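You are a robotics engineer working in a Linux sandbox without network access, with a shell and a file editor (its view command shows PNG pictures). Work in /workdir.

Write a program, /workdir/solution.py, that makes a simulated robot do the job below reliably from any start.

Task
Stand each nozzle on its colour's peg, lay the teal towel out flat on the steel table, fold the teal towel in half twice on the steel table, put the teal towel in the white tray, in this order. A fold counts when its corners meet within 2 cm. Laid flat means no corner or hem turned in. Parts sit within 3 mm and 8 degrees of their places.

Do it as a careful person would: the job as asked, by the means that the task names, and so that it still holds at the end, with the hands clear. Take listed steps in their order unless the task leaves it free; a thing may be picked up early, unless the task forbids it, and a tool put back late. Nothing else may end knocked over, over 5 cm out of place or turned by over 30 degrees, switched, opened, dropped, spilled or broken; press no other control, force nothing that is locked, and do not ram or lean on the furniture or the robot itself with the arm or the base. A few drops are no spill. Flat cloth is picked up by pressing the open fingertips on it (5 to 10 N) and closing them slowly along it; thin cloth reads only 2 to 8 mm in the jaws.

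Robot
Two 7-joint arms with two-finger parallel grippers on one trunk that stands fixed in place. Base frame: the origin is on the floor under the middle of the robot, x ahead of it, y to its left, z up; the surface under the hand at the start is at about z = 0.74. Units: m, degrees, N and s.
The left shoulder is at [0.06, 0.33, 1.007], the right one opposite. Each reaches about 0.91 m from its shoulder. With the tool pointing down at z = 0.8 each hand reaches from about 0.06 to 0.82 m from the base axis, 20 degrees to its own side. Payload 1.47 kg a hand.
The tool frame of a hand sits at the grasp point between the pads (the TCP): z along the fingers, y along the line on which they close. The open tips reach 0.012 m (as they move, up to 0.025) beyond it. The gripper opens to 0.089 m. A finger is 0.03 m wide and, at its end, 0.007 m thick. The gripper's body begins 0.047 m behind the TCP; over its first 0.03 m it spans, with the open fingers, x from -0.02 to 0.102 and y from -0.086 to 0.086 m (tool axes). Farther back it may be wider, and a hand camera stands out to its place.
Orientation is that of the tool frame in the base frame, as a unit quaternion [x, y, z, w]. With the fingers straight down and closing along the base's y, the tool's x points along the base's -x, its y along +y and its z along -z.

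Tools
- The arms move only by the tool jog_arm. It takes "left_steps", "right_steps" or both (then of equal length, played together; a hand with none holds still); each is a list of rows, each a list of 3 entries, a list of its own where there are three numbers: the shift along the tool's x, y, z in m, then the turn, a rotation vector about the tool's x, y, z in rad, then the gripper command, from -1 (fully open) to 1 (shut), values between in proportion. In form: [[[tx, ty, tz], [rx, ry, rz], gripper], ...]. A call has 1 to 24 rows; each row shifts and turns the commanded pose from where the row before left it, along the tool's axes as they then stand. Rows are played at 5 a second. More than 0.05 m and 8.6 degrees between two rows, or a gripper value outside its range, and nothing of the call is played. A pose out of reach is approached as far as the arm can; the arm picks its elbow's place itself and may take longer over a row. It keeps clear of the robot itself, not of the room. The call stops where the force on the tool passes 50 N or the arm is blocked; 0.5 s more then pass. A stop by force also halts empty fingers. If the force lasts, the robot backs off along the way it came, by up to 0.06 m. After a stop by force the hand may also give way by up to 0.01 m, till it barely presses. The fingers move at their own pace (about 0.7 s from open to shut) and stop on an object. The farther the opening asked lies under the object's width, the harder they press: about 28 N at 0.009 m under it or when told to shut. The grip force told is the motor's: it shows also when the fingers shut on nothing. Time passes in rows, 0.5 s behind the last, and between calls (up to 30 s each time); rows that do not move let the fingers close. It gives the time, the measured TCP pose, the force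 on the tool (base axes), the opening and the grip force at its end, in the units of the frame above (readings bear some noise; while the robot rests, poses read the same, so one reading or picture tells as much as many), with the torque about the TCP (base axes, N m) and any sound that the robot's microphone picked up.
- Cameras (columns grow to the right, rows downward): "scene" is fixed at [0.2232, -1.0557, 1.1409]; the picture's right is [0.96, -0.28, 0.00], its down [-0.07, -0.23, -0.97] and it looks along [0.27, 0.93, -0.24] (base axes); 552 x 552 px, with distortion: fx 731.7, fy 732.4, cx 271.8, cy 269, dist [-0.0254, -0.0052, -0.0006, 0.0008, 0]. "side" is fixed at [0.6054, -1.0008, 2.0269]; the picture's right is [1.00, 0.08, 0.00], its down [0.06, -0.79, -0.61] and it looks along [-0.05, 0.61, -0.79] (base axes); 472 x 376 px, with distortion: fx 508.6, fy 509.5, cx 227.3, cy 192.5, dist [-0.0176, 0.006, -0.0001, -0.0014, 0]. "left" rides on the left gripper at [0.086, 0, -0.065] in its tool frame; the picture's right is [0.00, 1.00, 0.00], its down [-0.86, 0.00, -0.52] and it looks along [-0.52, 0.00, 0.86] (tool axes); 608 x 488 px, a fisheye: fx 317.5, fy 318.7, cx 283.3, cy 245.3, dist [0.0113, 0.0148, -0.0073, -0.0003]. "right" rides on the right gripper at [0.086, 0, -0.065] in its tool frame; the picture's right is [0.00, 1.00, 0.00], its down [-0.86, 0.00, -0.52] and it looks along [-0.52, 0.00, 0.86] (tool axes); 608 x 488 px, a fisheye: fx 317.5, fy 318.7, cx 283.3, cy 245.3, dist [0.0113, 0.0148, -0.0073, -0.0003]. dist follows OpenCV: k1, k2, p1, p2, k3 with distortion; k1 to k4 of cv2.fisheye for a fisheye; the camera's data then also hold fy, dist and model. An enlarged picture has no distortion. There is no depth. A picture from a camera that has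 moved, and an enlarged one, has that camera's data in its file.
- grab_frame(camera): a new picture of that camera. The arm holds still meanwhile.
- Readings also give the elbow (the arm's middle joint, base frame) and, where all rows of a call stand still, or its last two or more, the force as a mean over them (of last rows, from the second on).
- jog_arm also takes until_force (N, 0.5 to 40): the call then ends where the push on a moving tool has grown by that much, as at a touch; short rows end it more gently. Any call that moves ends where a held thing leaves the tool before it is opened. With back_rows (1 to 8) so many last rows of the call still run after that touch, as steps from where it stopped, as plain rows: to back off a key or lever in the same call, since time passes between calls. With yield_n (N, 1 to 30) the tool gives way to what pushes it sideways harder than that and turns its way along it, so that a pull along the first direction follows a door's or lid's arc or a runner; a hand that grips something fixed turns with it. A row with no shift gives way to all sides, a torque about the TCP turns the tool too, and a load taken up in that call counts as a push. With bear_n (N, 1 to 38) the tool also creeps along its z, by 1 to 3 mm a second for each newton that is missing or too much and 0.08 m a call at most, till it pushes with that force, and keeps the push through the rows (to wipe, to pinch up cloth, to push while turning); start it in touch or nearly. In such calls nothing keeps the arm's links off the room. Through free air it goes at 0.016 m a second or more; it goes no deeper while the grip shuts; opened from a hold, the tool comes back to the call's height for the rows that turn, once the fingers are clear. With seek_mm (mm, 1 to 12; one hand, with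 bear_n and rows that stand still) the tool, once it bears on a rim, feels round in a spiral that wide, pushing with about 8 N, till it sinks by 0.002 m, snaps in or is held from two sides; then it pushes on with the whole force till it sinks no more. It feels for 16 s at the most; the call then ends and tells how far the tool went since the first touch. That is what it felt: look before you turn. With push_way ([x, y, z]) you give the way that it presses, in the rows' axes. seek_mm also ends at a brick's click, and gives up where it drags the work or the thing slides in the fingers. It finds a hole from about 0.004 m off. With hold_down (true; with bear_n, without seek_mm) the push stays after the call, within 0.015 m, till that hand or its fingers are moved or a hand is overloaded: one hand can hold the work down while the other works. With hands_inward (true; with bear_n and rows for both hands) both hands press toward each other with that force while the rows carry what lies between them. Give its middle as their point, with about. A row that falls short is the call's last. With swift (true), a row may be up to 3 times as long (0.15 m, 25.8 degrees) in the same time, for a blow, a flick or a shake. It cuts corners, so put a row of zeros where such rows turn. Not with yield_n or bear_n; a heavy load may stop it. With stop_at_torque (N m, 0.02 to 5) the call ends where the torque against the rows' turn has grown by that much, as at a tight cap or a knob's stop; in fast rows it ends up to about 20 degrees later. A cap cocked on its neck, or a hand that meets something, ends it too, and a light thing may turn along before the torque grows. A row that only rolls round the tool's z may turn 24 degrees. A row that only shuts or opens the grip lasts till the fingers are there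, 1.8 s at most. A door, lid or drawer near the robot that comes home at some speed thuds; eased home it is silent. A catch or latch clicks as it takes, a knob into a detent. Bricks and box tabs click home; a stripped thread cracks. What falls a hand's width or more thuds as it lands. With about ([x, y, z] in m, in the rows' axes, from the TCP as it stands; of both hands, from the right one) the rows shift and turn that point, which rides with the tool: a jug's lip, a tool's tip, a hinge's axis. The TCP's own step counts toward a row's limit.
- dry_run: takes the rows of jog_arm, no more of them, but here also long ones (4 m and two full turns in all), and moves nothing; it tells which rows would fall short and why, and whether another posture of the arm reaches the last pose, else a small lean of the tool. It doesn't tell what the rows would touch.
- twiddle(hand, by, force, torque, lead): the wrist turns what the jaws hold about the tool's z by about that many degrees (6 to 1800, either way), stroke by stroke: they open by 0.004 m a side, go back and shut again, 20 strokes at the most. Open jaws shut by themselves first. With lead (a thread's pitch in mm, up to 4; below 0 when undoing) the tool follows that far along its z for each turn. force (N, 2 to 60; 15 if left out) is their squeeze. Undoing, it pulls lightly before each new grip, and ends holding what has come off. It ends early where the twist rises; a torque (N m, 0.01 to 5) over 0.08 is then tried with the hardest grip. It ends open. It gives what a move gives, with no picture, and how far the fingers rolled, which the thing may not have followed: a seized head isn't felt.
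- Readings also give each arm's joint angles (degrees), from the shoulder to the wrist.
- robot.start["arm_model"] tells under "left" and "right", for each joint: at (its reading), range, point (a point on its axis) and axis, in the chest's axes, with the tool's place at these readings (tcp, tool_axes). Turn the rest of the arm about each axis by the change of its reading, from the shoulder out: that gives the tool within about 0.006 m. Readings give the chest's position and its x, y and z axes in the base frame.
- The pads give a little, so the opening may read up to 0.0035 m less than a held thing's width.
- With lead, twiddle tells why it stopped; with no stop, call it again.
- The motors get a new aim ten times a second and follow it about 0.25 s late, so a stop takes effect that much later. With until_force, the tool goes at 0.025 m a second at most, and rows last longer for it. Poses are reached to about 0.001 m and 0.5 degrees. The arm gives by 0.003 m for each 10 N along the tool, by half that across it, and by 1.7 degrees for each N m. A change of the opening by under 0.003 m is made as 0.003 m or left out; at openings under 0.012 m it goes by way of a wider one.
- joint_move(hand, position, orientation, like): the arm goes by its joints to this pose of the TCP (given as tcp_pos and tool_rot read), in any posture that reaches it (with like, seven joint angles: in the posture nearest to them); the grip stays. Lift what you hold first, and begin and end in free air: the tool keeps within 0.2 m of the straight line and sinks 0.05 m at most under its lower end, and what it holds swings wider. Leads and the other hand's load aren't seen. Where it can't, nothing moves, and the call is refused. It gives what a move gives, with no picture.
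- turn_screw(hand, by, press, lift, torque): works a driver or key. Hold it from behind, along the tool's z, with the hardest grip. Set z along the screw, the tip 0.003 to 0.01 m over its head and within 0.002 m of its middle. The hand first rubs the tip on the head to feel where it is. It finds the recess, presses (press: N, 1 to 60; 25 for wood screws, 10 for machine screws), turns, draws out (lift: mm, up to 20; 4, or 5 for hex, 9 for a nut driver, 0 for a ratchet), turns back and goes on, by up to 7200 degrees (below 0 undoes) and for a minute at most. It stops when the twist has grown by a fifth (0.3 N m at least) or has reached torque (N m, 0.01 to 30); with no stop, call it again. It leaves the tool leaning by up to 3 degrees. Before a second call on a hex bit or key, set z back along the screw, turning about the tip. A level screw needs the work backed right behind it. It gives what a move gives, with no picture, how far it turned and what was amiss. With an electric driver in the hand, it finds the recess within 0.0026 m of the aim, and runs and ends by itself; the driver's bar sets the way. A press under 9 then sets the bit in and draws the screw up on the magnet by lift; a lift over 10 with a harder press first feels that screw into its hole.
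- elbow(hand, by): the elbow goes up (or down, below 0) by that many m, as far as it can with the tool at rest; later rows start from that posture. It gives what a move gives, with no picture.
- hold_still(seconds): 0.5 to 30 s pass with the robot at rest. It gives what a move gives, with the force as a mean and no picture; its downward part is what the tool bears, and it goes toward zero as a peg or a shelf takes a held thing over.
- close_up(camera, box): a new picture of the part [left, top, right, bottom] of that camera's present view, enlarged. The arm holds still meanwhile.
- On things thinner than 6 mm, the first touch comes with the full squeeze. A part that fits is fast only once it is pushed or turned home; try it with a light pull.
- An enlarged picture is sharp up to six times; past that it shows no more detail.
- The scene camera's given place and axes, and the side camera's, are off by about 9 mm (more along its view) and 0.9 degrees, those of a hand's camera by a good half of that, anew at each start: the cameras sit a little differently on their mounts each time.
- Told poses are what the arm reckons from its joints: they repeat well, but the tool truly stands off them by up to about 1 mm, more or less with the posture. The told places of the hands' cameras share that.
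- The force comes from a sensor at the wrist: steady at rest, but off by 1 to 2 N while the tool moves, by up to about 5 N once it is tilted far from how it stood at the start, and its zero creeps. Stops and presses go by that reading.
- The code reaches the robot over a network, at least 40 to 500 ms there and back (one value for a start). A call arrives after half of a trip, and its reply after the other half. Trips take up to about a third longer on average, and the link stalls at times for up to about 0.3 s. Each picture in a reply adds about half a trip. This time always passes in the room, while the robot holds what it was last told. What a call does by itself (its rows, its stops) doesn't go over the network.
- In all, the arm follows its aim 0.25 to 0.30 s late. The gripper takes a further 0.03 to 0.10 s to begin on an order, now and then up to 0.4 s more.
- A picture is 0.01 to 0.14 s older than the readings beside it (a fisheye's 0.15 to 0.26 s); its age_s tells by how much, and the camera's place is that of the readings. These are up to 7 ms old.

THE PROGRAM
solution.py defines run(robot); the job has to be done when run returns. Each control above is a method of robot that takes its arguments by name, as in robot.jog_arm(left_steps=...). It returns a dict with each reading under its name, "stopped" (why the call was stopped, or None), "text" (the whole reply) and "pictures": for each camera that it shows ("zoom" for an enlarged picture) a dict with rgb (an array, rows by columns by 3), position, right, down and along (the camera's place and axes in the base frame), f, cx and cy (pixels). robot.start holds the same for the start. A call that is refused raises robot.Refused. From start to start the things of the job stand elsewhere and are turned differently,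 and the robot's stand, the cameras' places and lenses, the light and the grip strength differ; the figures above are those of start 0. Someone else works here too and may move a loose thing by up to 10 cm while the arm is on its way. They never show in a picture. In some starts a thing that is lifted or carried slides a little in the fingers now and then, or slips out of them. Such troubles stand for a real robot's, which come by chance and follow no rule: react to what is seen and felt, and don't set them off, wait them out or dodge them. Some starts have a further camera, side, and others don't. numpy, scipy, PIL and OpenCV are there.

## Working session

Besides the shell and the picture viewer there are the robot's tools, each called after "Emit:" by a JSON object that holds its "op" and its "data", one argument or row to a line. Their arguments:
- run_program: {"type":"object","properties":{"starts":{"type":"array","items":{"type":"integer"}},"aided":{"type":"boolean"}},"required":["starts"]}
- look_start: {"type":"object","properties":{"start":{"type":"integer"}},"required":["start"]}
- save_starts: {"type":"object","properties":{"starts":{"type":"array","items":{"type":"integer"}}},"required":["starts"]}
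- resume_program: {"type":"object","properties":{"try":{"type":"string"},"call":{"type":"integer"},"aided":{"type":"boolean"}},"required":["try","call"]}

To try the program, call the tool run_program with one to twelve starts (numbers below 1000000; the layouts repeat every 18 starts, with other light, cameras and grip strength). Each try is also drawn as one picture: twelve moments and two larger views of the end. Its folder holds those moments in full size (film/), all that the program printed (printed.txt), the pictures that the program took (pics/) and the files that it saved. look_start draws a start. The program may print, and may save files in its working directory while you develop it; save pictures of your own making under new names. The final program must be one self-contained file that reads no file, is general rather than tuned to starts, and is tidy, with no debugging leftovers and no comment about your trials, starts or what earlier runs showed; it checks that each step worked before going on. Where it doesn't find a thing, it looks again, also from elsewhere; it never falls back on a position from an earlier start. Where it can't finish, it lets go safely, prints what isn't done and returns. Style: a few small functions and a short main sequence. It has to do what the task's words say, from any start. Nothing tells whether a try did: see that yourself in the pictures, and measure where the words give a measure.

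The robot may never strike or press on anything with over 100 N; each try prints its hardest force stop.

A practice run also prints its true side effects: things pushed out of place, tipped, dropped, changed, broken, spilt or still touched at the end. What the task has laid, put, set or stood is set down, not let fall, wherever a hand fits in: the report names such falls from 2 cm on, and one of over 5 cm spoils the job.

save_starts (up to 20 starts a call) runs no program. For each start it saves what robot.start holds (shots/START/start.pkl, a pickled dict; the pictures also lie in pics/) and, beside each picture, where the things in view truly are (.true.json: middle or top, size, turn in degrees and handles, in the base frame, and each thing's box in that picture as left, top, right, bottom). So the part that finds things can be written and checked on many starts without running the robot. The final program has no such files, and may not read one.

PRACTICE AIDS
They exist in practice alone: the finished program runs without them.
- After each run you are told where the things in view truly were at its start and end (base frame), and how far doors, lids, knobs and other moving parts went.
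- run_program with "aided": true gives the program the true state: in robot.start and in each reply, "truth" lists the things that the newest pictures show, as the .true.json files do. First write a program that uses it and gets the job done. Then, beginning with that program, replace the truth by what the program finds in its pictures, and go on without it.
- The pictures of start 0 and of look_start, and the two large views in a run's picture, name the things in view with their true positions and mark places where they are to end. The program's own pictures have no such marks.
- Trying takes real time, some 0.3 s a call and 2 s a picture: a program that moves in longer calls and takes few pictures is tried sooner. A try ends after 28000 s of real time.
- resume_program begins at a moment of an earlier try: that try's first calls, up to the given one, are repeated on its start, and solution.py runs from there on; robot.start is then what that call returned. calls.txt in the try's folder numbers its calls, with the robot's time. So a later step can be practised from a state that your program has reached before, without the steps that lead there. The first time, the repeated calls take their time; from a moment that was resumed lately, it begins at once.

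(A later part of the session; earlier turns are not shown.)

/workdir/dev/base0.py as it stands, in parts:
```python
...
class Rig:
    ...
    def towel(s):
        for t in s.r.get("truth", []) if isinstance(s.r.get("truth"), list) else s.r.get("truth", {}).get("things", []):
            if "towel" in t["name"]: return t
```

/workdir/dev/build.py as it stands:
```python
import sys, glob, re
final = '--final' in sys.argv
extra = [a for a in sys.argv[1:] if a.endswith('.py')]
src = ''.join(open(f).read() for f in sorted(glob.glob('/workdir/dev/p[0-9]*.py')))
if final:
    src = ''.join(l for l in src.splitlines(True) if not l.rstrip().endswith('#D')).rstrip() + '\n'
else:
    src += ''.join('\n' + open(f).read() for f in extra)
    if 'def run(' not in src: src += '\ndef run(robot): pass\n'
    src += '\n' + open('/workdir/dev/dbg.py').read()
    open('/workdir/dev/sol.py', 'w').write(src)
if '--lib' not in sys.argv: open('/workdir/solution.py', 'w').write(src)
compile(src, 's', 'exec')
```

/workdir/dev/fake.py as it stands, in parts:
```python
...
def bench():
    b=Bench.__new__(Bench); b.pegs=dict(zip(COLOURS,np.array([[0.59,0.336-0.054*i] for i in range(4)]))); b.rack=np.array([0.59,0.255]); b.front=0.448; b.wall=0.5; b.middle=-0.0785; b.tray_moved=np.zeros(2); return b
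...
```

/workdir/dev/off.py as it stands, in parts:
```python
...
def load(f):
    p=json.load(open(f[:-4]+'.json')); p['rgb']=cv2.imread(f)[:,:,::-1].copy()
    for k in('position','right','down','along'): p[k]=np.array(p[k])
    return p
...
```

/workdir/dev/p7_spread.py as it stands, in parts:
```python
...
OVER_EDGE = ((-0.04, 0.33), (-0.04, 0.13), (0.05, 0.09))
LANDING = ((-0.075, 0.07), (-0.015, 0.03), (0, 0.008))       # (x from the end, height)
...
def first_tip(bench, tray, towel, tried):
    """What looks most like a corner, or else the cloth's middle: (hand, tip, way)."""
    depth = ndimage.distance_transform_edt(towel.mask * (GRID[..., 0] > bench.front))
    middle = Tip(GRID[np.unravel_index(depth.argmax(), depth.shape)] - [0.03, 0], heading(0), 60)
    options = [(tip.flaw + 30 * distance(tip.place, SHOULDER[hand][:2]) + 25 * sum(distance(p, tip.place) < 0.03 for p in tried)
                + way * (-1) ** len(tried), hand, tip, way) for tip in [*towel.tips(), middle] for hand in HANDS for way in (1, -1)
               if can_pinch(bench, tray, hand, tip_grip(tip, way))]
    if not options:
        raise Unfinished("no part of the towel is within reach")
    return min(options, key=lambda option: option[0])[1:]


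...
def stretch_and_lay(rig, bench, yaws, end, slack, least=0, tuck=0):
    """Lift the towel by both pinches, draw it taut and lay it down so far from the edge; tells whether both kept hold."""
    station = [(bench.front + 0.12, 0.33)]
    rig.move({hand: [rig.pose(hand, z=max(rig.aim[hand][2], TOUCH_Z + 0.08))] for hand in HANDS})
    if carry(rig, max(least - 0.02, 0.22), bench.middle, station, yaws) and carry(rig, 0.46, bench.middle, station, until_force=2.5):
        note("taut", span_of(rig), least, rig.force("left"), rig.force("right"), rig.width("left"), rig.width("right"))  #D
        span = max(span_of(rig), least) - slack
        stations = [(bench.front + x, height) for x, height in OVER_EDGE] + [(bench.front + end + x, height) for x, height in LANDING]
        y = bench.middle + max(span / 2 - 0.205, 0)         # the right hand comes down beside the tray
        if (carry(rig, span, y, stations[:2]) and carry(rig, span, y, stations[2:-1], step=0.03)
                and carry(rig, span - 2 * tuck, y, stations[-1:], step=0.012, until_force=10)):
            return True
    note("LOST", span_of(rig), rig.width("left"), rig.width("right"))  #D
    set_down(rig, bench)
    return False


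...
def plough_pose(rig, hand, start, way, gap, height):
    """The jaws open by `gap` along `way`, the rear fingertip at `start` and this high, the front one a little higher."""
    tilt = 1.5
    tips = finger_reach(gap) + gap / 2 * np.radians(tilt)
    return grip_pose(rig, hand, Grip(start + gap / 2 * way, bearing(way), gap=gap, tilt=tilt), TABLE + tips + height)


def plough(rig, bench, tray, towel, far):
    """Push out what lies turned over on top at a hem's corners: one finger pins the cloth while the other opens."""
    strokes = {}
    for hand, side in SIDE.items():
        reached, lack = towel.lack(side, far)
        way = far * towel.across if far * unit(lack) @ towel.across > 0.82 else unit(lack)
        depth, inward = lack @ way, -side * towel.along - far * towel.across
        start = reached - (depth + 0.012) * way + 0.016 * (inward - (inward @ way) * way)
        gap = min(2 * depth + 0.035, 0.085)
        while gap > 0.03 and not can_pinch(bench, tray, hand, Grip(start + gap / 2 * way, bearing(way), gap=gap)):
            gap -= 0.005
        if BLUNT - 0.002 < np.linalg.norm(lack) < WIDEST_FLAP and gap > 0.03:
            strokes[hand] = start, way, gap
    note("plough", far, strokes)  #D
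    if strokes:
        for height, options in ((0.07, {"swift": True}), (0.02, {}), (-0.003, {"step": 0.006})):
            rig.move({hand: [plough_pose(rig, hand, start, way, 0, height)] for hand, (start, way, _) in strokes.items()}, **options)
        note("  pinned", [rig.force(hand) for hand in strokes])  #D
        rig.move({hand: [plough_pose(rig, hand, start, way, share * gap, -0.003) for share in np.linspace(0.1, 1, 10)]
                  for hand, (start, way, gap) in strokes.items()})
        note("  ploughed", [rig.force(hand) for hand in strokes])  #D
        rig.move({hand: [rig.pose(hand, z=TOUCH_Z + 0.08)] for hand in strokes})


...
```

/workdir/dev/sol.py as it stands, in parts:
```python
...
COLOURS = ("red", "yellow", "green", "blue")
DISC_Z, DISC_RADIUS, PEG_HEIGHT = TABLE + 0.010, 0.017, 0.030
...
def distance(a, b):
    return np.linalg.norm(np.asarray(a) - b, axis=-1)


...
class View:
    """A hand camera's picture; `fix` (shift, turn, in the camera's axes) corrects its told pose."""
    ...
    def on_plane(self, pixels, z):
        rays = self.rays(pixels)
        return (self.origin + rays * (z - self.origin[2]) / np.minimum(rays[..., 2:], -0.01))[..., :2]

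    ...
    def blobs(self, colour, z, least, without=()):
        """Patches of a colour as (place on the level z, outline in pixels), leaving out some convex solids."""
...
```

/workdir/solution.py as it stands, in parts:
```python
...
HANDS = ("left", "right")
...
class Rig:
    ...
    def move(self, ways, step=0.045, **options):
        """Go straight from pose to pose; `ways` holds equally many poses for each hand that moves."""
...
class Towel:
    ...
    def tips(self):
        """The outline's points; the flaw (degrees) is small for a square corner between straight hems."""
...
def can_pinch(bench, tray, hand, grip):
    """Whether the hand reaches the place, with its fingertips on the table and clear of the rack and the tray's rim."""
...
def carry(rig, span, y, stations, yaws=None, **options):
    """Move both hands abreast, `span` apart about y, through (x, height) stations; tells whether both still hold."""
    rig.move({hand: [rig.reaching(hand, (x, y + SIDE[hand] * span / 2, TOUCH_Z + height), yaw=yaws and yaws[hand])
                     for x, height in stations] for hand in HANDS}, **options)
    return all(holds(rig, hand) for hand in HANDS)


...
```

```bash
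cd /workdir/dev && python - <<'E'
def sub(f,a,b):
    s=open(f).read(); assert s.count(a)==1,(f,a); open(f,'w').write(s.replace(a,b))
sub('p7_spread.py',"""                + way * (-1) ** len(tried), hand, tip, way) for tip in [*towel.tips(), middle] for hand in HANDS for way in (1, -1)
               if can_pinch(""","""                + way * (-1) ** len(tried), hand, tip, way)
               for tip in [*towel.tips(), middle] for hand in HANDS for way in (1, -1)
               if can_pinch(""")
sub('p7_spread.py',"""    if carry(rig, max(least - 0.02, 0.22), bench.middle, station, yaws) and carry(rig, 0.46, bench.middle, station, until_force=2.5):
""","""    if (carry(rig, max(least - 0.02, 0.22), bench.middle, station, yaws)
            and carry(rig, 0.46, bench.middle, station, until_force=2.5)):
""")
sub('p7_spread.py',"""        stations = [(bench.front + x, height) for x, height in OVER_EDGE] + [(bench.front + end + x, height) for x, height in LANDING]
""","""        stations = [(bench.front + x, height) for x, height in OVER_EDGE]
        stations += [(bench.front + end + x, height) for x, height in LANDING]
""")
sub('p7_spread.py',"""            rig.move({hand: [plough_pose(rig, hand, start, way, 0, height)] for hand, (start, way, _) in strokes.items()}, **options)
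""","""            rig.move({hand: [plough_pose(rig, hand, start, way, 0, height)] for hand, (start, way, _) in strokes.items()},
                     **options)
""")
E
python build.py --lib && timeout 550 python fake.py "[heap,heap,tri,tri,flat,strip,packet,packet,intray]" 2 && python build.py --final && grep -n -E "log\(|#D|truth|dbg|open\(" /workdir/solution.py; cp /workdir/solution.py /workdir/dev/final_v1.py
```

```text
[119 0s] tray 0.0697 [0.614,-0.404] 0. None
[124 0s]   rim 0.0037 [0.0,0.0,0.0] [-0.0,0.0]
    0 s: nozzles on their pegs
    0 s: the towel lies flat
    0 s: the towel is folded twice
    0 s: the towel lies square in the tray
{'left': array([  0.473,  38.039,  21.219, 140.708]), 'right': array([  0.471,  50.772,  62.468, 129.291])} reposes [3, 1] calls 129
389:    level = np.log(band + 0.05)
766:    def is_open(self):
772:        if not self.is_open() or self.area < 0.95 * LENGTH * WIDTH:
805:        if self.is_open():
815:        level = np.log(view.sample(view.balanced.mean(-1), GRID, RIM_Z) + 0.05)
1188:    if not towel.is_open():
```

Emit:
{"op": "run_program", "data": {
  "starts": [132,133,134,135,136,137,138,139,140,141,142,143]
}}

```text
start 132: the program ran to its end; ended at 461 s after 265 calls; force stops 0; side effects: none; picture: runs/047_start132/film.png
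truly, at the start (base frame, m): red flow nozzle middle [0.412, 0.389, 0.762], turned -8.0 degrees; yellow flow nozzle middle [0.49, 0.384, 0.762], turned 162.0 degrees; green flow nozzle middle [0.477, 0.226, 0.762], turned -67.0 degrees; blue flow nozzle middle [0.454, 0.284, 0.762], turned -94.0 degrees; teal towel middle [0.636, -0.061, 0.762], its own corners [[0.584, -0.056, 0.741], [0.565, -0.156, 0.741], [0.653, -0.118, 0.742], [0.747, 0.047, 0.741]], 31% lying open; steel table top [0.685, -0.05, 0.74], turned -90.0 degrees; white tray top [0.565, -0.365, 0.744], turned -90.0 degrees; white tray middle [0.565, -0.365, 0.752], turned -90.0 degrees
truly, at the end (base frame, m): red flow nozzle middle [0.54, 0.336, 0.772], turned -27.0 degrees; yellow flow nozzle middle [0.54, 0.281, 0.772], turned 163.0 degrees; green flow nozzle middle [0.541, 0.228, 0.772], turned -67.0 degrees; blue flow nozzle middle [0.541, 0.173, 0.772], turned -94.0 degrees; teal towel middle [0.553, -0.372, 0.748], its own corners [[0.46, -0.434, 0.747], [0.46, -0.436, 0.745], [0.456, -0.437, 0.75], [0.457, -0.434, 0.748]], 27% lying open; steel table top [0.685, -0.05, 0.74], turned -90.0 degrees; white tray top [0.565, -0.368, 0.744], turned -90.0 degrees; white tray middle [0.565, -0.368, 0.752], turned -90.0 degrees; bench multimeter range knob middle [0.579, -0.638, 0.949], turned to 0.0 degrees (shut 0.0, open 180.0)
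truly, parts that move: bench multimeter range knob turns from 0 (shut) to 180 (open) degrees: 0 at the start, 0 to 0 on the way, 0 at the end
  112 s: nozzles on their pegs
  307 s: the towel lies flat
  372 s: the towel is folded twice
  441 s: the towel lies square in the tray

start 133: the program ran to its end; ended at 2704 s after 1305 calls; force stops 0; side effects: none; picture: runs/047_start133/film.png
truly, at the start (base frame, m): red flow nozzle middle [0.419, 0.269, 0.762], turned 77.0 degrees; yellow flow nozzle middle [0.561, 0.27, 0.762], turned -36.0 degrees; green flow nozzle middle [0.422, 0.199, 0.762], turned -99.0 degrees; blue flow nozzle middle [0.373, 0.344, 0.762], turned 17.0 degrees; teal towel middle [0.534, 0.033, 0.759], its own corners [[0.476, 0.027, 0.741], [0.473, -0.086, 0.741], [0.542, -0.054, 0.762], [0.631, 0.151, 0.741]], 31% lying open; steel table top [0.635, 0.0, 0.74], turned -90.0 degrees; white tray top [0.515, -0.315, 0.744], turned -90.0 degrees
truly, at the end (base frame, m): red flow nozzle middle [0.491, 0.386, 0.772], turned 76.0 degrees; yellow flow nozzle middle [0.489, 0.332, 0.772], turned -36.0 degrees; green flow nozzle middle [0.49, 0.277, 0.772], turned -92.0 degrees; blue flow nozzle middle [0.49, 0.223, 0.772], turned 16.0 degrees; teal towel middle [0.506, -0.323, 0.748], its own corners [[0.41, -0.385, 0.753], [0.408, -0.382, 0.746], [0.411, -0.385, 0.747], [0.412, -0.384, 0.745]], 27% lying open; steel table top [0.635, 0.0, 0.74], turned -90.0 degrees; white tray top [0.513, -0.319, 0.744], turned -90.0 degrees; white tray middle [0.513, -0.319, 0.752], turned -90.0 degrees; bench multimeter range knob middle [0.529, -0.588, 0.949], turned to 0.0 degrees (shut 0.0, open 180.0); cordless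 soldering iron middle [0.302, -0.63, 0.909], turned -6.0 degrees
truly, parts that move: bench multimeter range knob turns from 0 (shut) to 180 (open) degrees: 0 at the start, 0 to 0 on the way, 0 at the end
  113 s: nozzles on their pegs
  647 s: the towel lies flat
  722 s: the towel is folded twice
  913 s: the layers lie askew, starting over
 1296 s: the towel lies flat
 1501 s: the layers lie askew, starting over
 1906 s: the towel lies flat
 2013 s: the towel is folded twice
 2125 s: the layers lie askew, starting over
 2546 s: the towel lies flat
 2613 s: the towel is folded twice
 2683 s: the towel lies square in the tray

start 134: the program ran to its end; ended at 1390 s after 759 calls; force stops 0; side effects: none; picture: runs/047_start134/film.png
truly, at the start (base frame, m): red flow nozzle middle [0.389, 0.36, 0.762], turned -161.0 degrees; yellow flow nozzle middle [0.467, 0.163, 0.762], turned 143.0 degrees; green flow nozzle middle [0.467, 0.485, 0.762], turned -126.0 degrees; blue flow nozzle middle [0.417, 0.454, 0.762], turned 87.0 degrees; teal towel middle [0.587, 0.005, 0.761], its own corners [[0.543, -0.003, 0.741], [0.545, -0.133, 0.741], [0.636, -0.086, 0.742], [0.531, 0.056, 0.752]], 26% lying open; steel table top [0.635, 0.0, 0.74], turned -90.0 degrees; white tray top [0.515, -0.315, 0.744], turned -90.0 degrees; white tray middle [0.515, -0.315, 0.752], turned -90.0 degrees
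truly, at the end (base frame, m): red flow nozzle middle [0.489, 0.387, 0.772], turned -162.0 degrees; yellow flow nozzle middle [0.489, 0.333, 0.772], turned 144.0 degrees; green flow nozzle middle [0.489, 0.278, 0.772], turned 135.0 degrees; blue flow nozzle middle [0.49, 0.225, 0.772], turned 88.0 degrees; teal towel middle [0.528, -0.325, 0.749], its own corners [[0.426, -0.389, 0.745], [0.439, -0.395, 0.754], [0.432, -0.388, 0.752], [0.456, -0.384, 0.76]], 25% lying open; steel table top [0.635, 0.0, 0.74], turned -90.0 degrees; white tray top [0.515, -0.32, 0.744], turned -90.0 degrees; white tray middle [0.515, -0.32, 0.752], turned -90.0 degrees; bench multimeter range knob middle [0.529, -0.588, 0.949], turned to 0.0 degrees (shut 0.0, open 180.0); cordless soldering iron middle [0.302, -0.63, 0.909], turned -6.0 degrees
truly, parts that move: bench multimeter range knob turns from 0 (shut) to 180 (open) degrees: 0 at the start, 0 to 0 on the way, 0 at the end
  206 s: nozzles on their pegs
 1145 s: the towel lies flat
 1237 s: the towel is folded twice
 1370 s: the towel lies square in the tray

start 135: the program ran to its end; ended at 4694 s after 2429 calls; force stops 0; side effects: none; picture: runs/047_start135/film.png
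truly, at the start (base frame, m): red flow nozzle middle [0.368, 0.346, 0.762], turned 87.0 degrees; yellow flow nozzle middle [0.353, 0.177, 0.762], turned 102.0 degrees; green flow nozzle middle [0.327, 0.288, 0.762], turned -72.0 degrees; blue flow nozzle middle [0.525, 0.152, 0.762], turned 106.0 degrees; teal towel middle [0.513, -0.079, 0.759], its own corners [[0.466, -0.067, 0.741], [0.412, -0.176, 0.741], [0.498, -0.184, 0.741], [0.535, -0.035, 0.81]], 28% lying open; steel table top [0.585, -0.05, 0.74], turned -90.0 degrees; white tray top [0.465, -0.365, 0.744], turned -90.0 degrees; white tray middle [0.465, -0.365, 0.752], turned -90.0 degrees
truly, at the end (base frame, m): red flow nozzle middle [0.44, 0.335, 0.772], turned 87.0 degrees; yellow flow nozzle middle [0.439, 0.282, 0.772], turned 102.0 degrees; green flow nozzle middle [0.441, 0.228, 0.772], turned -72.0 degrees; blue flow nozzle middle [0.44, 0.173, 0.772], turned 105.0 degrees; teal towel middle [0.458, -0.375, 0.748], its own corners [[0.373, -0.445, 0.747], [0.363, -0.441, 0.752], [0.362, -0.438, 0.752], [0.363, -0.436, 0.753]], 28% lying open; steel table top [0.585, -0.05, 0.74], turned -90.0 degrees; white tray top [0.465, -0.371, 0.744], turned -90.0 degrees; white tray middle [0.465, -0.371, 0.752], turned -90.0 degrees; bench multimeter range knob middle [0.479, -0.638, 0.949], turned to 0.0 degrees (shut 0.0, open 180.0)
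truly, parts that move: bench multimeter range knob turns from 0 (shut) to 180 (open) degrees: 0 at the start, 0 to 0 on the way, 0 at the end
   99 s: nozzles on their pegs
  558 s: the towel lies flat
  651 s: the layers lie askew, starting over
  909 s: the towel lies flat
 1003 s: the towel is folded twice
 1111 s: the layers lie askew, starting over
 1291 s: the towel lies flat
 1363 s: the towel is folded twice
 1749 s: the layers lie askew, starting over
 2087 s: the towel lies flat
 2155 s: the towel is folded twice
 2573 s: the layers lie askew, starting over
 3058 s: the towel lies flat
 3202 s: the towel is folded twice
 3309 s: the layers lie askew, starting over
 3558 s: the towel lies flat
 3620 s: the layers lie askew, starting over
 3805 s: the towel lies flat
 3880 s: the towel is folded twice
 3978 s: the layers lie askew, starting over
 4250 s: the towel lies flat
 4354 s: the layers lie askew, starting over
 4535 s: the towel lies flat
 4607 s: the towel is folded twice
 4675 s: the towel lies square in the tray

start 136: the program ran to its end; ended at 1134 s after 652 calls; force stops 0; side effects: none; picture: runs/047_start136/film.png
truly, at the start (base frame, m): red flow nozzle middle [0.516, 0.21, 0.762], turned 70.0 degrees; yellow flow nozzle middle [0.346, 0.194, 0.762], turned -46.0 degrees; green flow nozzle middle [0.359, 0.3, 0.762], turned -140.0 degrees; blue flow nozzle middle [0.344, 0.112, 0.762], turned 57.0 degrees; teal towel middle [0.532, 0.004, 0.759], its own corners [[0.476, 0.003, 0.741], [0.438, -0.102, 0.741], [0.54, -0.09, 0.741], [0.562, 0.047, 0.776]], 32% lying open; steel table top [0.585, -0.05, 0.74], turned -90.0 degrees; white tray top [0.465, -0.365, 0.744], turned -90.0 degrees; white tray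 middle [0.465, -0.365, 0.752], turned -90.0 degrees
truly, at the end (base frame, m): red flow nozzle middle [0.439, 0.336, 0.772], turned 69.0 degrees; yellow flow nozzle middle [0.441, 0.282, 0.772], turned -46.0 degrees; green flow nozzle middle [0.44, 0.228, 0.772], turned -135.0 degrees; blue flow nozzle middle [0.441, 0.174, 0.772], turned 56.0 degrees; teal towel middle [0.457, -0.368, 0.748], its own corners [[0.423, -0.433, 0.76], [0.357, -0.428, 0.748], [0.357, -0.427, 0.747], [0.361, -0.428, 0.745]], 26% lying open; steel table top [0.585, -0.05, 0.74], turned -90.0 degrees; white tray top [0.464, -0.369, 0.744], turned -90.0 degrees; white tray middle [0.464, -0.369, 0.752], turned -90.0 degrees; bench multimeter range knob middle [0.479, -0.638, 0.949], turned to 0.0 degrees (shut 0.0, open 180.0)
truly, parts that move: bench multimeter range knob turns from 0 (shut) to 180 (open) degrees: 0 at the start, 0 to 0 on the way, 0 at the end
  146 s: nozzles on their pegs
  340 s: the towel lies flat
  399 s: the towel is folded twice
  549 s: the layers lie askew, starting over
  953 s: the towel lies flat
 1021 s: the towel is folded twice
 1115 s: the towel lies square in the tray

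start 137: the program ran to its end; ended at 957 s after 492 calls; force stops 0; side effects: none; picture: runs/047_start137/film.png
truly, at the start (base frame, m): red flow nozzle middle [0.509, 0.322, 0.762], turned 158.0 degrees; yellow flow nozzle middle [0.477, 0.247, 0.762], turned 104.0 degrees; green flow nozzle middle [0.477, 0.17, 0.762], turned 45.0 degrees; blue flow nozzle middle [0.482, 0.382, 0.762], turned -98.0 degrees; teal towel middle [0.635, -0.014, 0.755], its own corners [[0.581, -0.004, 0.741], [0.536, -0.121, 0.741], [0.635, -0.141, 0.741], [0.797, 0.061, 0.741]], 40% lying open; steel table top [0.735, 0.0, 0.74], turned -90.0 degrees; white tray top [0.615, -0.315, 0.744], turned -90.0 degrees; white tray middle [0.615, -0.315, 0.752], turned -90.0 degrees
truly, at the end (base frame, m): red flow nozzle middle [0.591, 0.385, 0.772], turned 164.0 degrees; yellow flow nozzle middle [0.59, 0.332, 0.772], turned 104.0 degrees; green flow nozzle middle [0.591, 0.278, 0.772], turned 147.0 degrees; blue flow nozzle middle [0.591, 0.223, 0.772], turned -98.0 degrees; teal towel middle [0.611, -0.322, 0.747], its own corners [[0.515, -0.386, 0.749], [0.514, -0.382, 0.75], [0.521, -0.393, 0.745], [0.518, -0.389, 0.745]], 26% lying open; steel table top [0.735, 0.0, 0.74], turned -90.0 degrees; white tray top [0.615, -0.32, 0.744], turned -90.0 degrees; white tray middle [0.615, -0.32, 0.752], turned -90.0 degrees; bench multimeter range knob middle [0.629, -0.588, 0.949], turned to 0.0 degrees (shut 0.0, open 180.0); cordless soldering iron middle [0.402, -0.63, 0.909], turned -6.0 degrees
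truly, parts that move: bench multimeter range knob turns from 0 (shut) to 180 (open) degrees: 0 at the start, 0 to 0 on the way, 0 at the end
  117 s: nozzles on their pegs
  314 s: the towel lies flat
  397 s: the towel is folded twice
  571 s: the layers lie askew, starting over
  761 s: the towel lies flat
  826 s: the towel is folded twice
  934 s: the towel lies square in the tray

start 138: the program ran to its end; ended at 534 s after 321 calls; force stops 0; side effects: none; picture: runs/047_start138/film.png
truly, at the start (base frame, m): red flow nozzle middle [0.455, 0.234, 0.762], turned 134.0 degrees; yellow flow nozzle middle [0.642, 0.106, 0.762], turned -38.0 degrees; green flow nozzle middle [0.424, 0.175, 0.762], turned 94.0 degrees; blue flow nozzle middle [0.455, 0.443, 0.762], turned 1.0 degrees; teal towel middle [0.579, -0.08, 0.759], its own corners [[0.523, -0.075, 0.741], [0.494, -0.21, 0.741], [0.586, -0.177, 0.758], [0.718, 0.019, 0.741]], 37% lying open; steel table top [0.685, -0.05, 0.74], turned -90.0 degrees; white tray top [0.565, -0.365, 0.744], turned -90.0 degrees; white tray middle [0.565, -0.365, 0.752], turned -90.0 degrees
truly, at the end (base frame, m): red flow nozzle middle [0.54, 0.337, 0.772], turned 135.0 degrees; yellow flow nozzle middle [0.539, 0.282, 0.772], turned -44.0 degrees; green flow nozzle middle [0.539, 0.229, 0.772], turned 95.0 degrees; blue flow nozzle middle [0.541, 0.174, 0.772], turned 162.0 degrees; teal towel middle [0.56, -0.365, 0.747], its own corners [[0.465, -0.429, 0.747], [0.468, -0.429, 0.745], [0.464, -0.432, 0.75], [0.465, -0.429, 0.748]], 26% lying open; steel table top [0.685, -0.05, 0.74], turned -90.0 degrees; white tray top [0.566, -0.364, 0.744], turned -90.0 degrees; white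 tray middle [0.566, -0.364, 0.752], turned -90.0 degrees; bench multimeter range knob middle [0.579, -0.638, 0.949], turned to 0.0 degrees (shut 0.0, open 180.0)
truly, parts that move: bench multimeter range knob turns from 0 (shut) to 180 (open) degrees: 0 at the start, 0 to 0 on the way, 0 at the end
  188 s: nozzles on their pegs
  384 s: the towel lies flat
  451 s: the towel is folded twice
  515 s: the towel lies square in the tray

start 139: the program ran to its end; ended at 5051 s after 2604 calls; force stops 0; side effects: none; picture: runs/047_start139/film.png
truly, at the start (base frame, m): red flow nozzle middle [0.532, 0.192, 0.762], turned -171.0 degrees; yellow flow nozzle middle [0.476, 0.205, 0.762], turned 87.0 degrees; green flow nozzle middle [0.484, 0.387, 0.762], turned -80.0 degrees; blue flow nozzle middle [0.5, 0.474, 0.762], turned 64.0 degrees; teal towel middle [0.642, -0.033, 0.762], its own corners [[0.594, -0.039, 0.741], [0.567, -0.155, 0.741], [0.648, -0.129, 0.75], [0.756, 0.084, 0.741]], 32% lying open; steel table top [0.735, 0.0, 0.74], turned -90.0 degrees; white tray top [0.615, -0.315, 0.744], turned -90.0 degrees
truly, at the end (base frame, m): red flow nozzle middle [0.59, 0.387, 0.772], turned -171.0 degrees; yellow flow nozzle middle [0.589, 0.332, 0.772], turned 87.0 degrees; green flow nozzle middle [0.589, 0.278, 0.772], turned -79.0 degrees; blue flow nozzle middle [0.59, 0.225, 0.772], turned 64.0 degrees; teal towel middle [0.648, -0.026, 0.746], its own corners [[0.489, 0.037, 0.741], [0.698, 0.188, 0.75], [0.525, -0.05, 0.748], [0.646, -0.2, 0.762]], 57% lying open; steel table top [0.735, 0.0, 0.74], turned -90.0 degrees; white tray top [0.608, -0.331, 0.744], turned -93.0 degrees; white tray middle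 [0.608, -0.331, 0.752], turned -93.0 degrees; bench multimeter range knob middle [0.629, -0.588, 0.949], turned to 0.0 degrees (shut 0.0, open 180.0); cordless soldering iron middle [0.402, -0.63, 0.909], turned -6.0 degrees
truly, parts that move: bench multimeter range knob turns from 0 (shut) to 180 (open) degrees: 0 at the start, 0 to 0 on the way, 0 at the end
   91 s: nozzles on their pegs
  414 s: the towel lies flat
  545 s: the layers lie askew, starting over
 1280 s: the towel lies flat
 1452 s: the layers lie askew, starting over
 1633 s: the towel lies flat
 1670 s: the layers lie askew, starting over
 2033 s: the towel lies flat
 2096 s: the layers lie askew, starting over
 4014 s: the towel lies flat
 4139 s: the towel is folded twice
 4295 s: the layers lie askew, starting over
 5047 s: stopped, as the towel could not be laid flat. Not done: towel laid flat, folded twice and put in the tray

start 140: the program ran to its end; ended at 4850 s after 2691 calls; force stops 0; side effects: none; picture: runs/047_start140/film.png
truly, at the start (base frame, m): red flow nozzle middle [0.364, 0.105, 0.762], turned -116.0 degrees; yellow flow nozzle middle [0.36, 0.168, 0.762], turned -17.0 degrees; green flow nozzle middle [0.384, 0.282, 0.762], turned 91.0 degrees; blue flow nozzle middle [0.366, 0.397, 0.762], turned 8.0 degrees; teal towel middle [0.56, -0.066, 0.759], its own corners [[0.506, -0.08, 0.741], [0.52, -0.196, 0.741], [0.556, -0.14, 0.76], [0.623, -0.005, 0.805]], 28% lying open; steel table top [0.585, -0.05, 0.74], turned -90.0 degrees; white tray top [0.465, -0.365, 0.744], turned -90.0 degrees; white tray middle [0.465, -0.365, 0.752], turned -90.0 degrees
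truly, at the end (base frame, m): red flow nozzle middle [0.441, 0.335, 0.772], turned -115.0 degrees; yellow flow nozzle middle [0.44, 0.281, 0.772], turned -15.0 degrees; green flow nozzle middle [0.441, 0.229, 0.772], turned 91.0 degrees; blue flow nozzle middle [0.441, 0.173, 0.772], turned 9.0 degrees; teal towel middle [0.463, -0.372, 0.748], its own corners [[0.368, -0.433, 0.747], [0.371, -0.433, 0.745], [0.369, -0.438, 0.753], [0.368, -0.434, 0.752]], 27% lying open; steel table top [0.585, -0.05, 0.74], turned -90.0 degrees; white tray top [0.469, -0.37, 0.744], turned -90.0 degrees; white tray middle [0.469, -0.37, 0.752], turned -90.0 degrees; bench multimeter range knob middle [0.479, -0.638, 0.949], turned to 0.0 degrees (shut 0.0, open 180.0)
truly, parts that move: bench multimeter range knob turns from 0 (shut) to 180 (open) degrees: 0 at the start, 0 to 0 on the way, 0 at the end
   92 s: nozzles on their pegs
  936 s: the towel lies flat
 1003 s: the towel is folded twice
 1099 s: the layers lie askew, starting over
 1884 s: the towel lies flat
 1976 s: the towel is folded twice
 2282 s: the layers lie askew, starting over
 2969 s: the towel lies flat
 2995 s: the layers lie askew, starting over
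 4704 s: the towel lies flat
 4771 s: the towel is folded twice
 4833 s: the towel lies square in the tray

start 141: the program ran to its end; ended at 460 s after 254 calls; force stops 0; side effects: none; picture: runs/047_start141/film.png
truly, at the start (base frame, m): red flow nozzle middle [0.499, 0.278, 0.762], turned -168.0 degrees; yellow flow nozzle middle [0.493, 0.17, 0.762], turned 138.0 degrees; green flow nozzle middle [0.7, 0.438, 0.762], turned -81.0 degrees; blue flow nozzle middle [0.495, 0.442, 0.762], turned 4.0 degrees; teal towel middle [0.649, -0.025, 0.762], its own corners [[0.604, -0.042, 0.741], [0.614, -0.156, 0.741], [0.68, -0.109, 0.741], [0.749, 0.093, 0.741]], 29% lying open; steel table top [0.735, 0.0, 0.74], turned -90.0 degrees; white tray top [0.615, -0.315, 0.744], turned -90.0 degrees
truly, at the end (base frame, m): red flow nozzle middle [0.589, 0.386, 0.772], turned -169.0 degrees; yellow flow nozzle middle [0.589, 0.332, 0.772], turned 138.0 degrees; green flow nozzle middle [0.59, 0.278, 0.772], turned -80.0 degrees; blue flow nozzle middle [0.591, 0.223, 0.772], turned 4.0 degrees; teal towel middle [0.607, -0.32, 0.747], its own corners [[0.514, -0.385, 0.747], [0.514, -0.383, 0.745], [0.51, -0.382, 0.752], [0.508, -0.38, 0.747]], 27% lying open; steel table top [0.735, 0.0, 0.74], turned -90.0 degrees; white tray top [0.615, -0.317, 0.744], turned -90.0 degrees; white tray middle [0.615, -0.317, 0.752], turned -90.0 degrees; bench multimeter range knob middle [0.629, -0.588, 0.949], turned to 0.0 degrees (shut 0.0, open 180.0); cordless soldering iron middle [0.402, -0.63, 0.909], turned -6.0 degrees
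truly, parts that move: bench multimeter range knob turns from 0 (shut) to 180 (open) degrees: 0 at the start, 0 to 0 on the way, 0 at the end
  118 s: nozzles on their pegs
  296 s: the towel lies flat
  369 s: the towel is folded twice
  439 s: the towel lies square in the tray

start 142: the program ran to its end; ended at 1344 s after 732 calls; force stops 0; side effects: none; picture: runs/047_start142/film.png
truly, at the start (base frame, m): red flow nozzle middle [0.473, 0.22, 0.762], turned 21.0 degrees; yellow flow nozzle middle [0.479, 0.363, 0.762], turned -12.0 degrees; green flow nozzle middle [0.621, 0.146, 0.762], turned 139.0 degrees; blue flow nozzle middle [0.483, 0.139, 0.762], turned 84.0 degrees; teal towel middle [0.646, -0.08, 0.759], its own corners [[0.585, -0.076, 0.741], [0.531, -0.122, 0.756], [0.622, -0.166, 0.749], [0.787, 0.002, 0.741]], 31% lying open; white tray top [0.565, -0.365, 0.744], turned -90.0 degrees; white tray middle [0.565, -0.365, 0.752], turned -90.0 degrees
truly, at the end (base frame, m): red flow nozzle middle [0.54, 0.337, 0.772], turned 19.0 degrees; yellow flow nozzle middle [0.54, 0.283, 0.772], turned -12.0 degrees; green flow nozzle middle [0.54, 0.229, 0.772], turned 138.0 degrees; blue flow nozzle middle [0.54, 0.175, 0.772], turned 82.0 degrees; teal towel middle [0.558, -0.372, 0.748], its own corners [[0.468, -0.439, 0.745], [0.463, -0.434, 0.746], [0.461, -0.433, 0.747], [0.461, -0.427, 0.749]], 27% lying open; steel table top [0.685, -0.05, 0.74], turned -90.0 degrees; white tray top [0.564, -0.368, 0.744], turned -91.0 degrees; white tray middle [0.564, -0.368, 0.752], turned -91.0 degrees; bench multimeter range knob middle [0.579, -0.638, 0.949], turned to 0.0 degrees (shut 0.0, open 180.0)
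truly, parts that move: bench multimeter range knob turns from 0 (shut) to 180 (open) degrees: 0 at the start, 0 to 0 on the way, 0 at the end
   96 s: nozzles on their pegs
  550 s: the towel lies flat
  623 s: the towel is folded twice
  779 s: the layers lie askew, starting over
 1180 s: the towel lies flat
 1259 s: the towel is folded twice
 1325 s: the towel lies square in the tray

start 143: the program ran to its end; ended at 15 s after 13 calls; force stops 0; side effects: none; picture: runs/047_start143/film.png
truly, at the start (base frame, m): red flow nozzle middle [0.52, 0.351, 0.762], turned -55.0 degrees; yellow flow nozzle middle [0.639, 0.201, 0.762], turned -154.0 degrees; green flow nozzle middle [0.575, 0.492, 0.762], turned -147.0 degrees; blue flow nozzle middle [0.572, 0.417, 0.762], turned -21.0 degrees; teal towel middle [0.66, 0.074, 0.761], its own corners [[0.609, 0.054, 0.741], [0.595, -0.032, 0.773], [0.693, -0.007, 0.76], [0.674, 0.102, 0.798]], 25% lying open; steel table top [0.785, 0.05, 0.74], turned -90.0 degrees; white tray top [0.665, -0.265, 0.744], turned -90.0 degrees
truly, at the end (base frame, m): red flow nozzle middle [0.52, 0.351, 0.762], turned -55.0 degrees; yellow flow nozzle middle [0.639, 0.201, 0.762], turned -154.0 degrees; green flow nozzle middle [0.575, 0.492, 0.762], turned -147.0 degrees; blue flow nozzle middle [0.572, 0.417, 0.762], turned -21.0 degrees; teal towel middle [0.66, 0.074, 0.761], its own corners [[0.609, 0.054, 0.741], [0.595, -0.032, 0.773], [0.693, -0.007, 0.76], [0.674, 0.102, 0.798]], 25% lying open; steel table top [0.785, 0.05, 0.74], turned -90.0 degrees; white tray top [0.665, -0.265, 0.744], turned -90.0 degrees; cordless soldering iron middle [0.452, -0.58, 0.909], turned -6.0 degrees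; white tray middle [0.665, -0.265, 0.752], turned -90.0 degrees; reel of solder middle [0.46, -0.65, 0.911], turned -90.0 degrees
truly, parts that move: bench multimeter range knob turns from 0 (shut) to 180 (open) degrees: 0 at the start, 0 to 0 on the way, 0 at the end
   11 s: stopped, as the pegs were not found. Not done: nozzles on their pegs; towel laid flat, folded twice and put in the tray; tray in its place
```

```bash
cd /workdir/runs; ls 047_start143 047_start143/pics; cat 047_start143/calls.txt | cut -c1-200
```

```text
047_start143:
calls.txt
film
film.png
pics
printed.txt
solution.py

047_start143/pics:
000_left.json
000_left.png
000_right.json
000_right.png
000_scene.json
000_scene.png
000_side.json
000_side.png
004_left.json
004_left.png
007_left.json
007_left.png
009_left.json
009_left.png
012_left.json
012_left.png
1 1.0 s jog_arm
2 3.7 s jog_arm
3 5.0 s jog_arm
4 5.4 s grab_frame
5 6.9 s jog_arm
6 7.3 s grab_frame
7 9.1 s jog_arm
8 9.5 s grab_frame
9 11.3 s jog_arm
10 11.7 s grab_frame
11 13.1 s jog_arm
12 13.9 s jog_arm
13 15.1 s jog_arm
```

View /workdir/runs/047_start143/film.png

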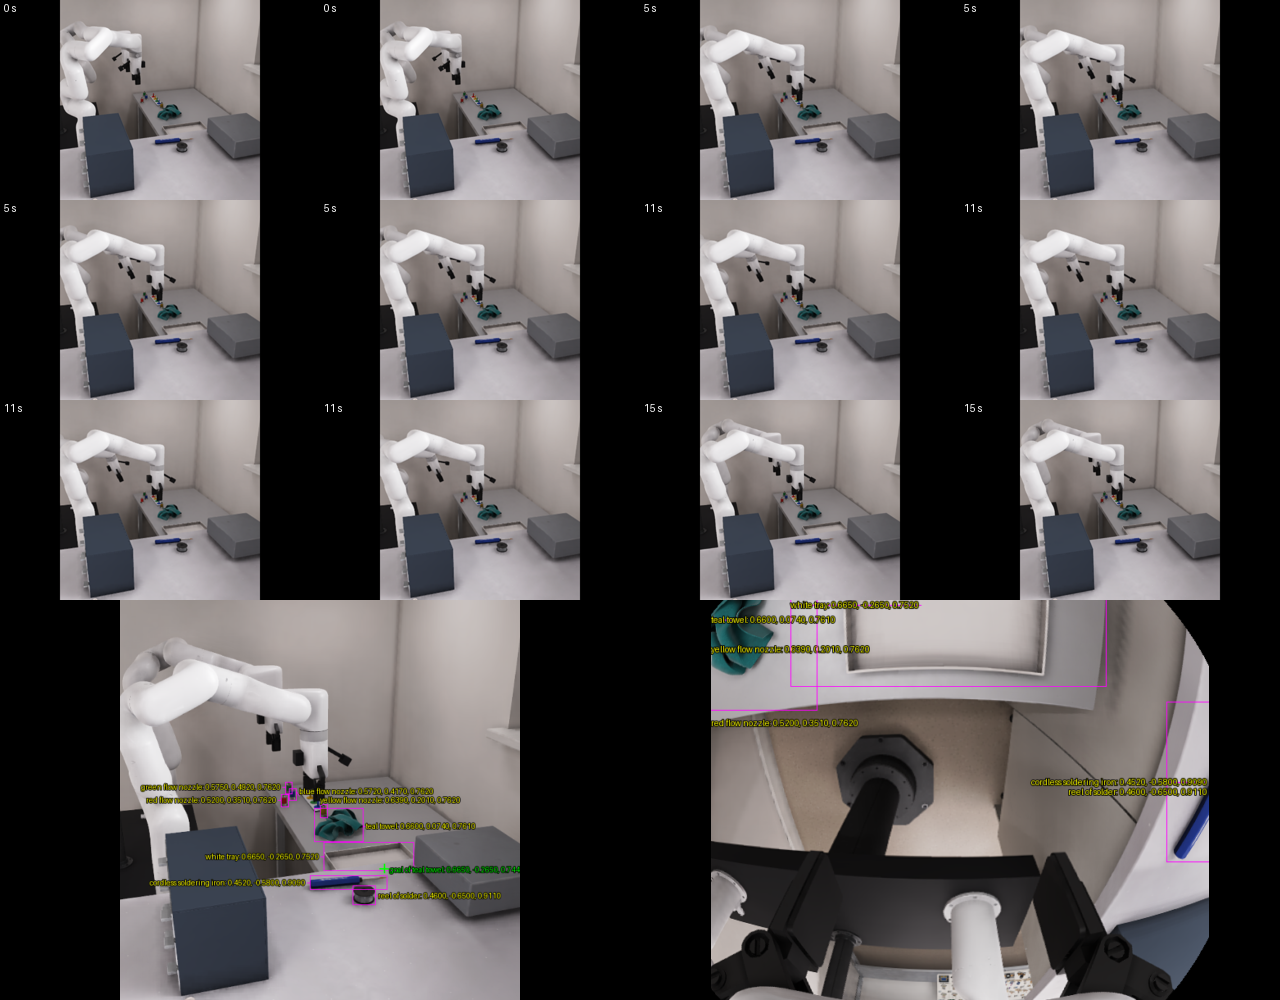

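```bash
cd /workdir/dev && cat off.py && python - <<'E'
import off, glob, cv2, numpy as np
from sol import *
ims=[]
for f in sorted(glob.glob('/workdir/runs/047_start143/pics/*_left.png')):
    v=off.load(f)
    if not isinstance(v,View): v=View(v,np.zeros(6))
    print(f[-12:])
    im=v.picture['rgb'].copy()
    for c in COLOURS:
        for place,outline in v.blobs(c,DISC_Z,1e-4):
            pts=v.on_plane(outline,DISC_Z)
            fit=least_squares(lambda p: distance(pts,p[:2])-p[2],[*pts.mean(0),DISC_RADIUS],loss="cauchy",f_scale=0.0004,x_scale=0.001)
            print('  ',c,place.round(3),fit.x.round(4),np.mean(np.abs(fit.fun)<0.0012).round(2))
    ims.append(im)
ims.append(ims[-1]*0)
cv2.imwrite('/workdir/pics/v.png',np.vstack([np.hstack(ims[:3]),np.hstack(ims[3:6])])[...,::-1])
E
```

```text
import json,glob,numpy as np,cv2,re
def load(f):
    p=json.load(open(f[:-4]+'.json')); p['rgb']=cv2.imread(f)[:,:,::-1].copy()
    for k in('position','right','down','along'): p[k]=np.array(p[k])
    return p
def pics(d,pat='*'):
    return sorted(f for f in glob.glob(f'{d}/pics/{pat}.png'))
class R: pass
def fixes(d):
    for l in open(d+'/log.txt'):
        if 'calib' in l:
            v=np.array(eval(re.search(r'fix (\[.*?\])',l).group(1)))/1000
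            return dict(left=v[:6],right=v[6:])
def truths(d):
    return dict(eval(l) for l in open(d+'/truths.txt'))
def by_call(d):
    ns=[int(l.split()[0]) for l in open(d+'/trace.txt') if l.split()[1] in('grab_frame','close_up')]
    fs=[f for f in sorted(glob.glob(d+'/pics/*.png'),key=lambda f:int(f.split('/')[-1].split('_')[0])) if '/000_' not in f]
    return dict(zip(ns,fs))
000_left.png
   red [0.638 0.436] [0.6346 0.4346 0.0151] 0.76
   red [0.521 0.352] [0.5182 0.3528 0.0096] 0.63
   yellow [0.642 0.203] [0.6394 0.2041 0.0136] 0.29
   yellow [0.638 0.383] [0.6342 0.3823 0.0152] 0.76
   green [0.638 0.33 ] [0.635  0.3302 0.0148] 0.78
   green [0.575 0.49 ] [0.5721 0.4899 0.0114] 0.55
   blue [0.638 0.277] [0.6352 0.2779 0.0158] 0.79
   blue [0.573 0.416] [0.5693 0.4157 0.0106] 0.55
004_left.png
   red [0.516 0.348] [0.5161 0.3492 0.0097] 0.69
   red [0.631 0.43 ] [0.6299 0.4292 0.0151] 0.85
   yellow [0.631 0.378] [0.6303 0.3778 0.0153] 0.91
   yellow [0.633 0.204] [0.6304 0.2051 0.0092] 0.57
   green [0.571 0.487] [0.5691 0.4835 0.011 ] 0.43
   green [0.631 0.326] [0.6305 0.3263 0.015 ] 0.97
   blue [0.567 0.413] [0.566  0.4111 0.0105] 0.6
   blue [0.631 0.275] [0.6308 0.2751 0.0155] 1.0
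007_left.png
   red [0.523 0.349] [0.5226 0.3489 0.0098] 0.66
   red [0.637 0.43 ] [0.6371 0.4299 0.0152] 0.97
   yellow [0.637 0.207] [0.638  0.2047 0.0085] 0.56
   yellow [0.637 0.378] [0.6374 0.3783 0.0153] 1.0
   green [0.575 0.487] [0.575  0.4824 0.0096] 0.53
   green [0.638 0.327] [0.6377 0.3269 0.0149] 1.0
   blue [0.572 0.413] [0.5726 0.4108 0.0097] 0.54
   blue [0.638 0.275] [0.638  0.2754 0.0153] 1.0
009_left.png
   red [0.518 0.347] [0.5173 0.3432 0.0112] 0.52
   red [0.633 0.426] [0.631  0.4221 0.0148] 0.75
   yellow [0.632 0.373] [0.6311 0.3705 0.0152] 0.81
   yellow [0.633 0.199] [0.6313 0.1985 0.0093] 0.56
   green [0.571 0.484] [0.5696 0.4809 0.0138] 0.41
   green [0.632 0.321] [0.6316 0.3195 0.0151] 0.87
   blue [0.568 0.411] [0.5681 0.4062 0.0125] 0.45
   blue [0.632 0.268] [0.6318 0.2681 0.0158] 0.89
012_left.png
   red [0.514 0.35 ] [0.5123 0.3505 0.0101] 0.52
   red [0.616 0.432] [0.624  0.4298 0.0142] 0.57
   green [0.568 0.487] [0.5649 0.4851 0.0117] 0.49
   blue [0.565 0.414] [0.5618 0.4116 0.0107] 0.56
```

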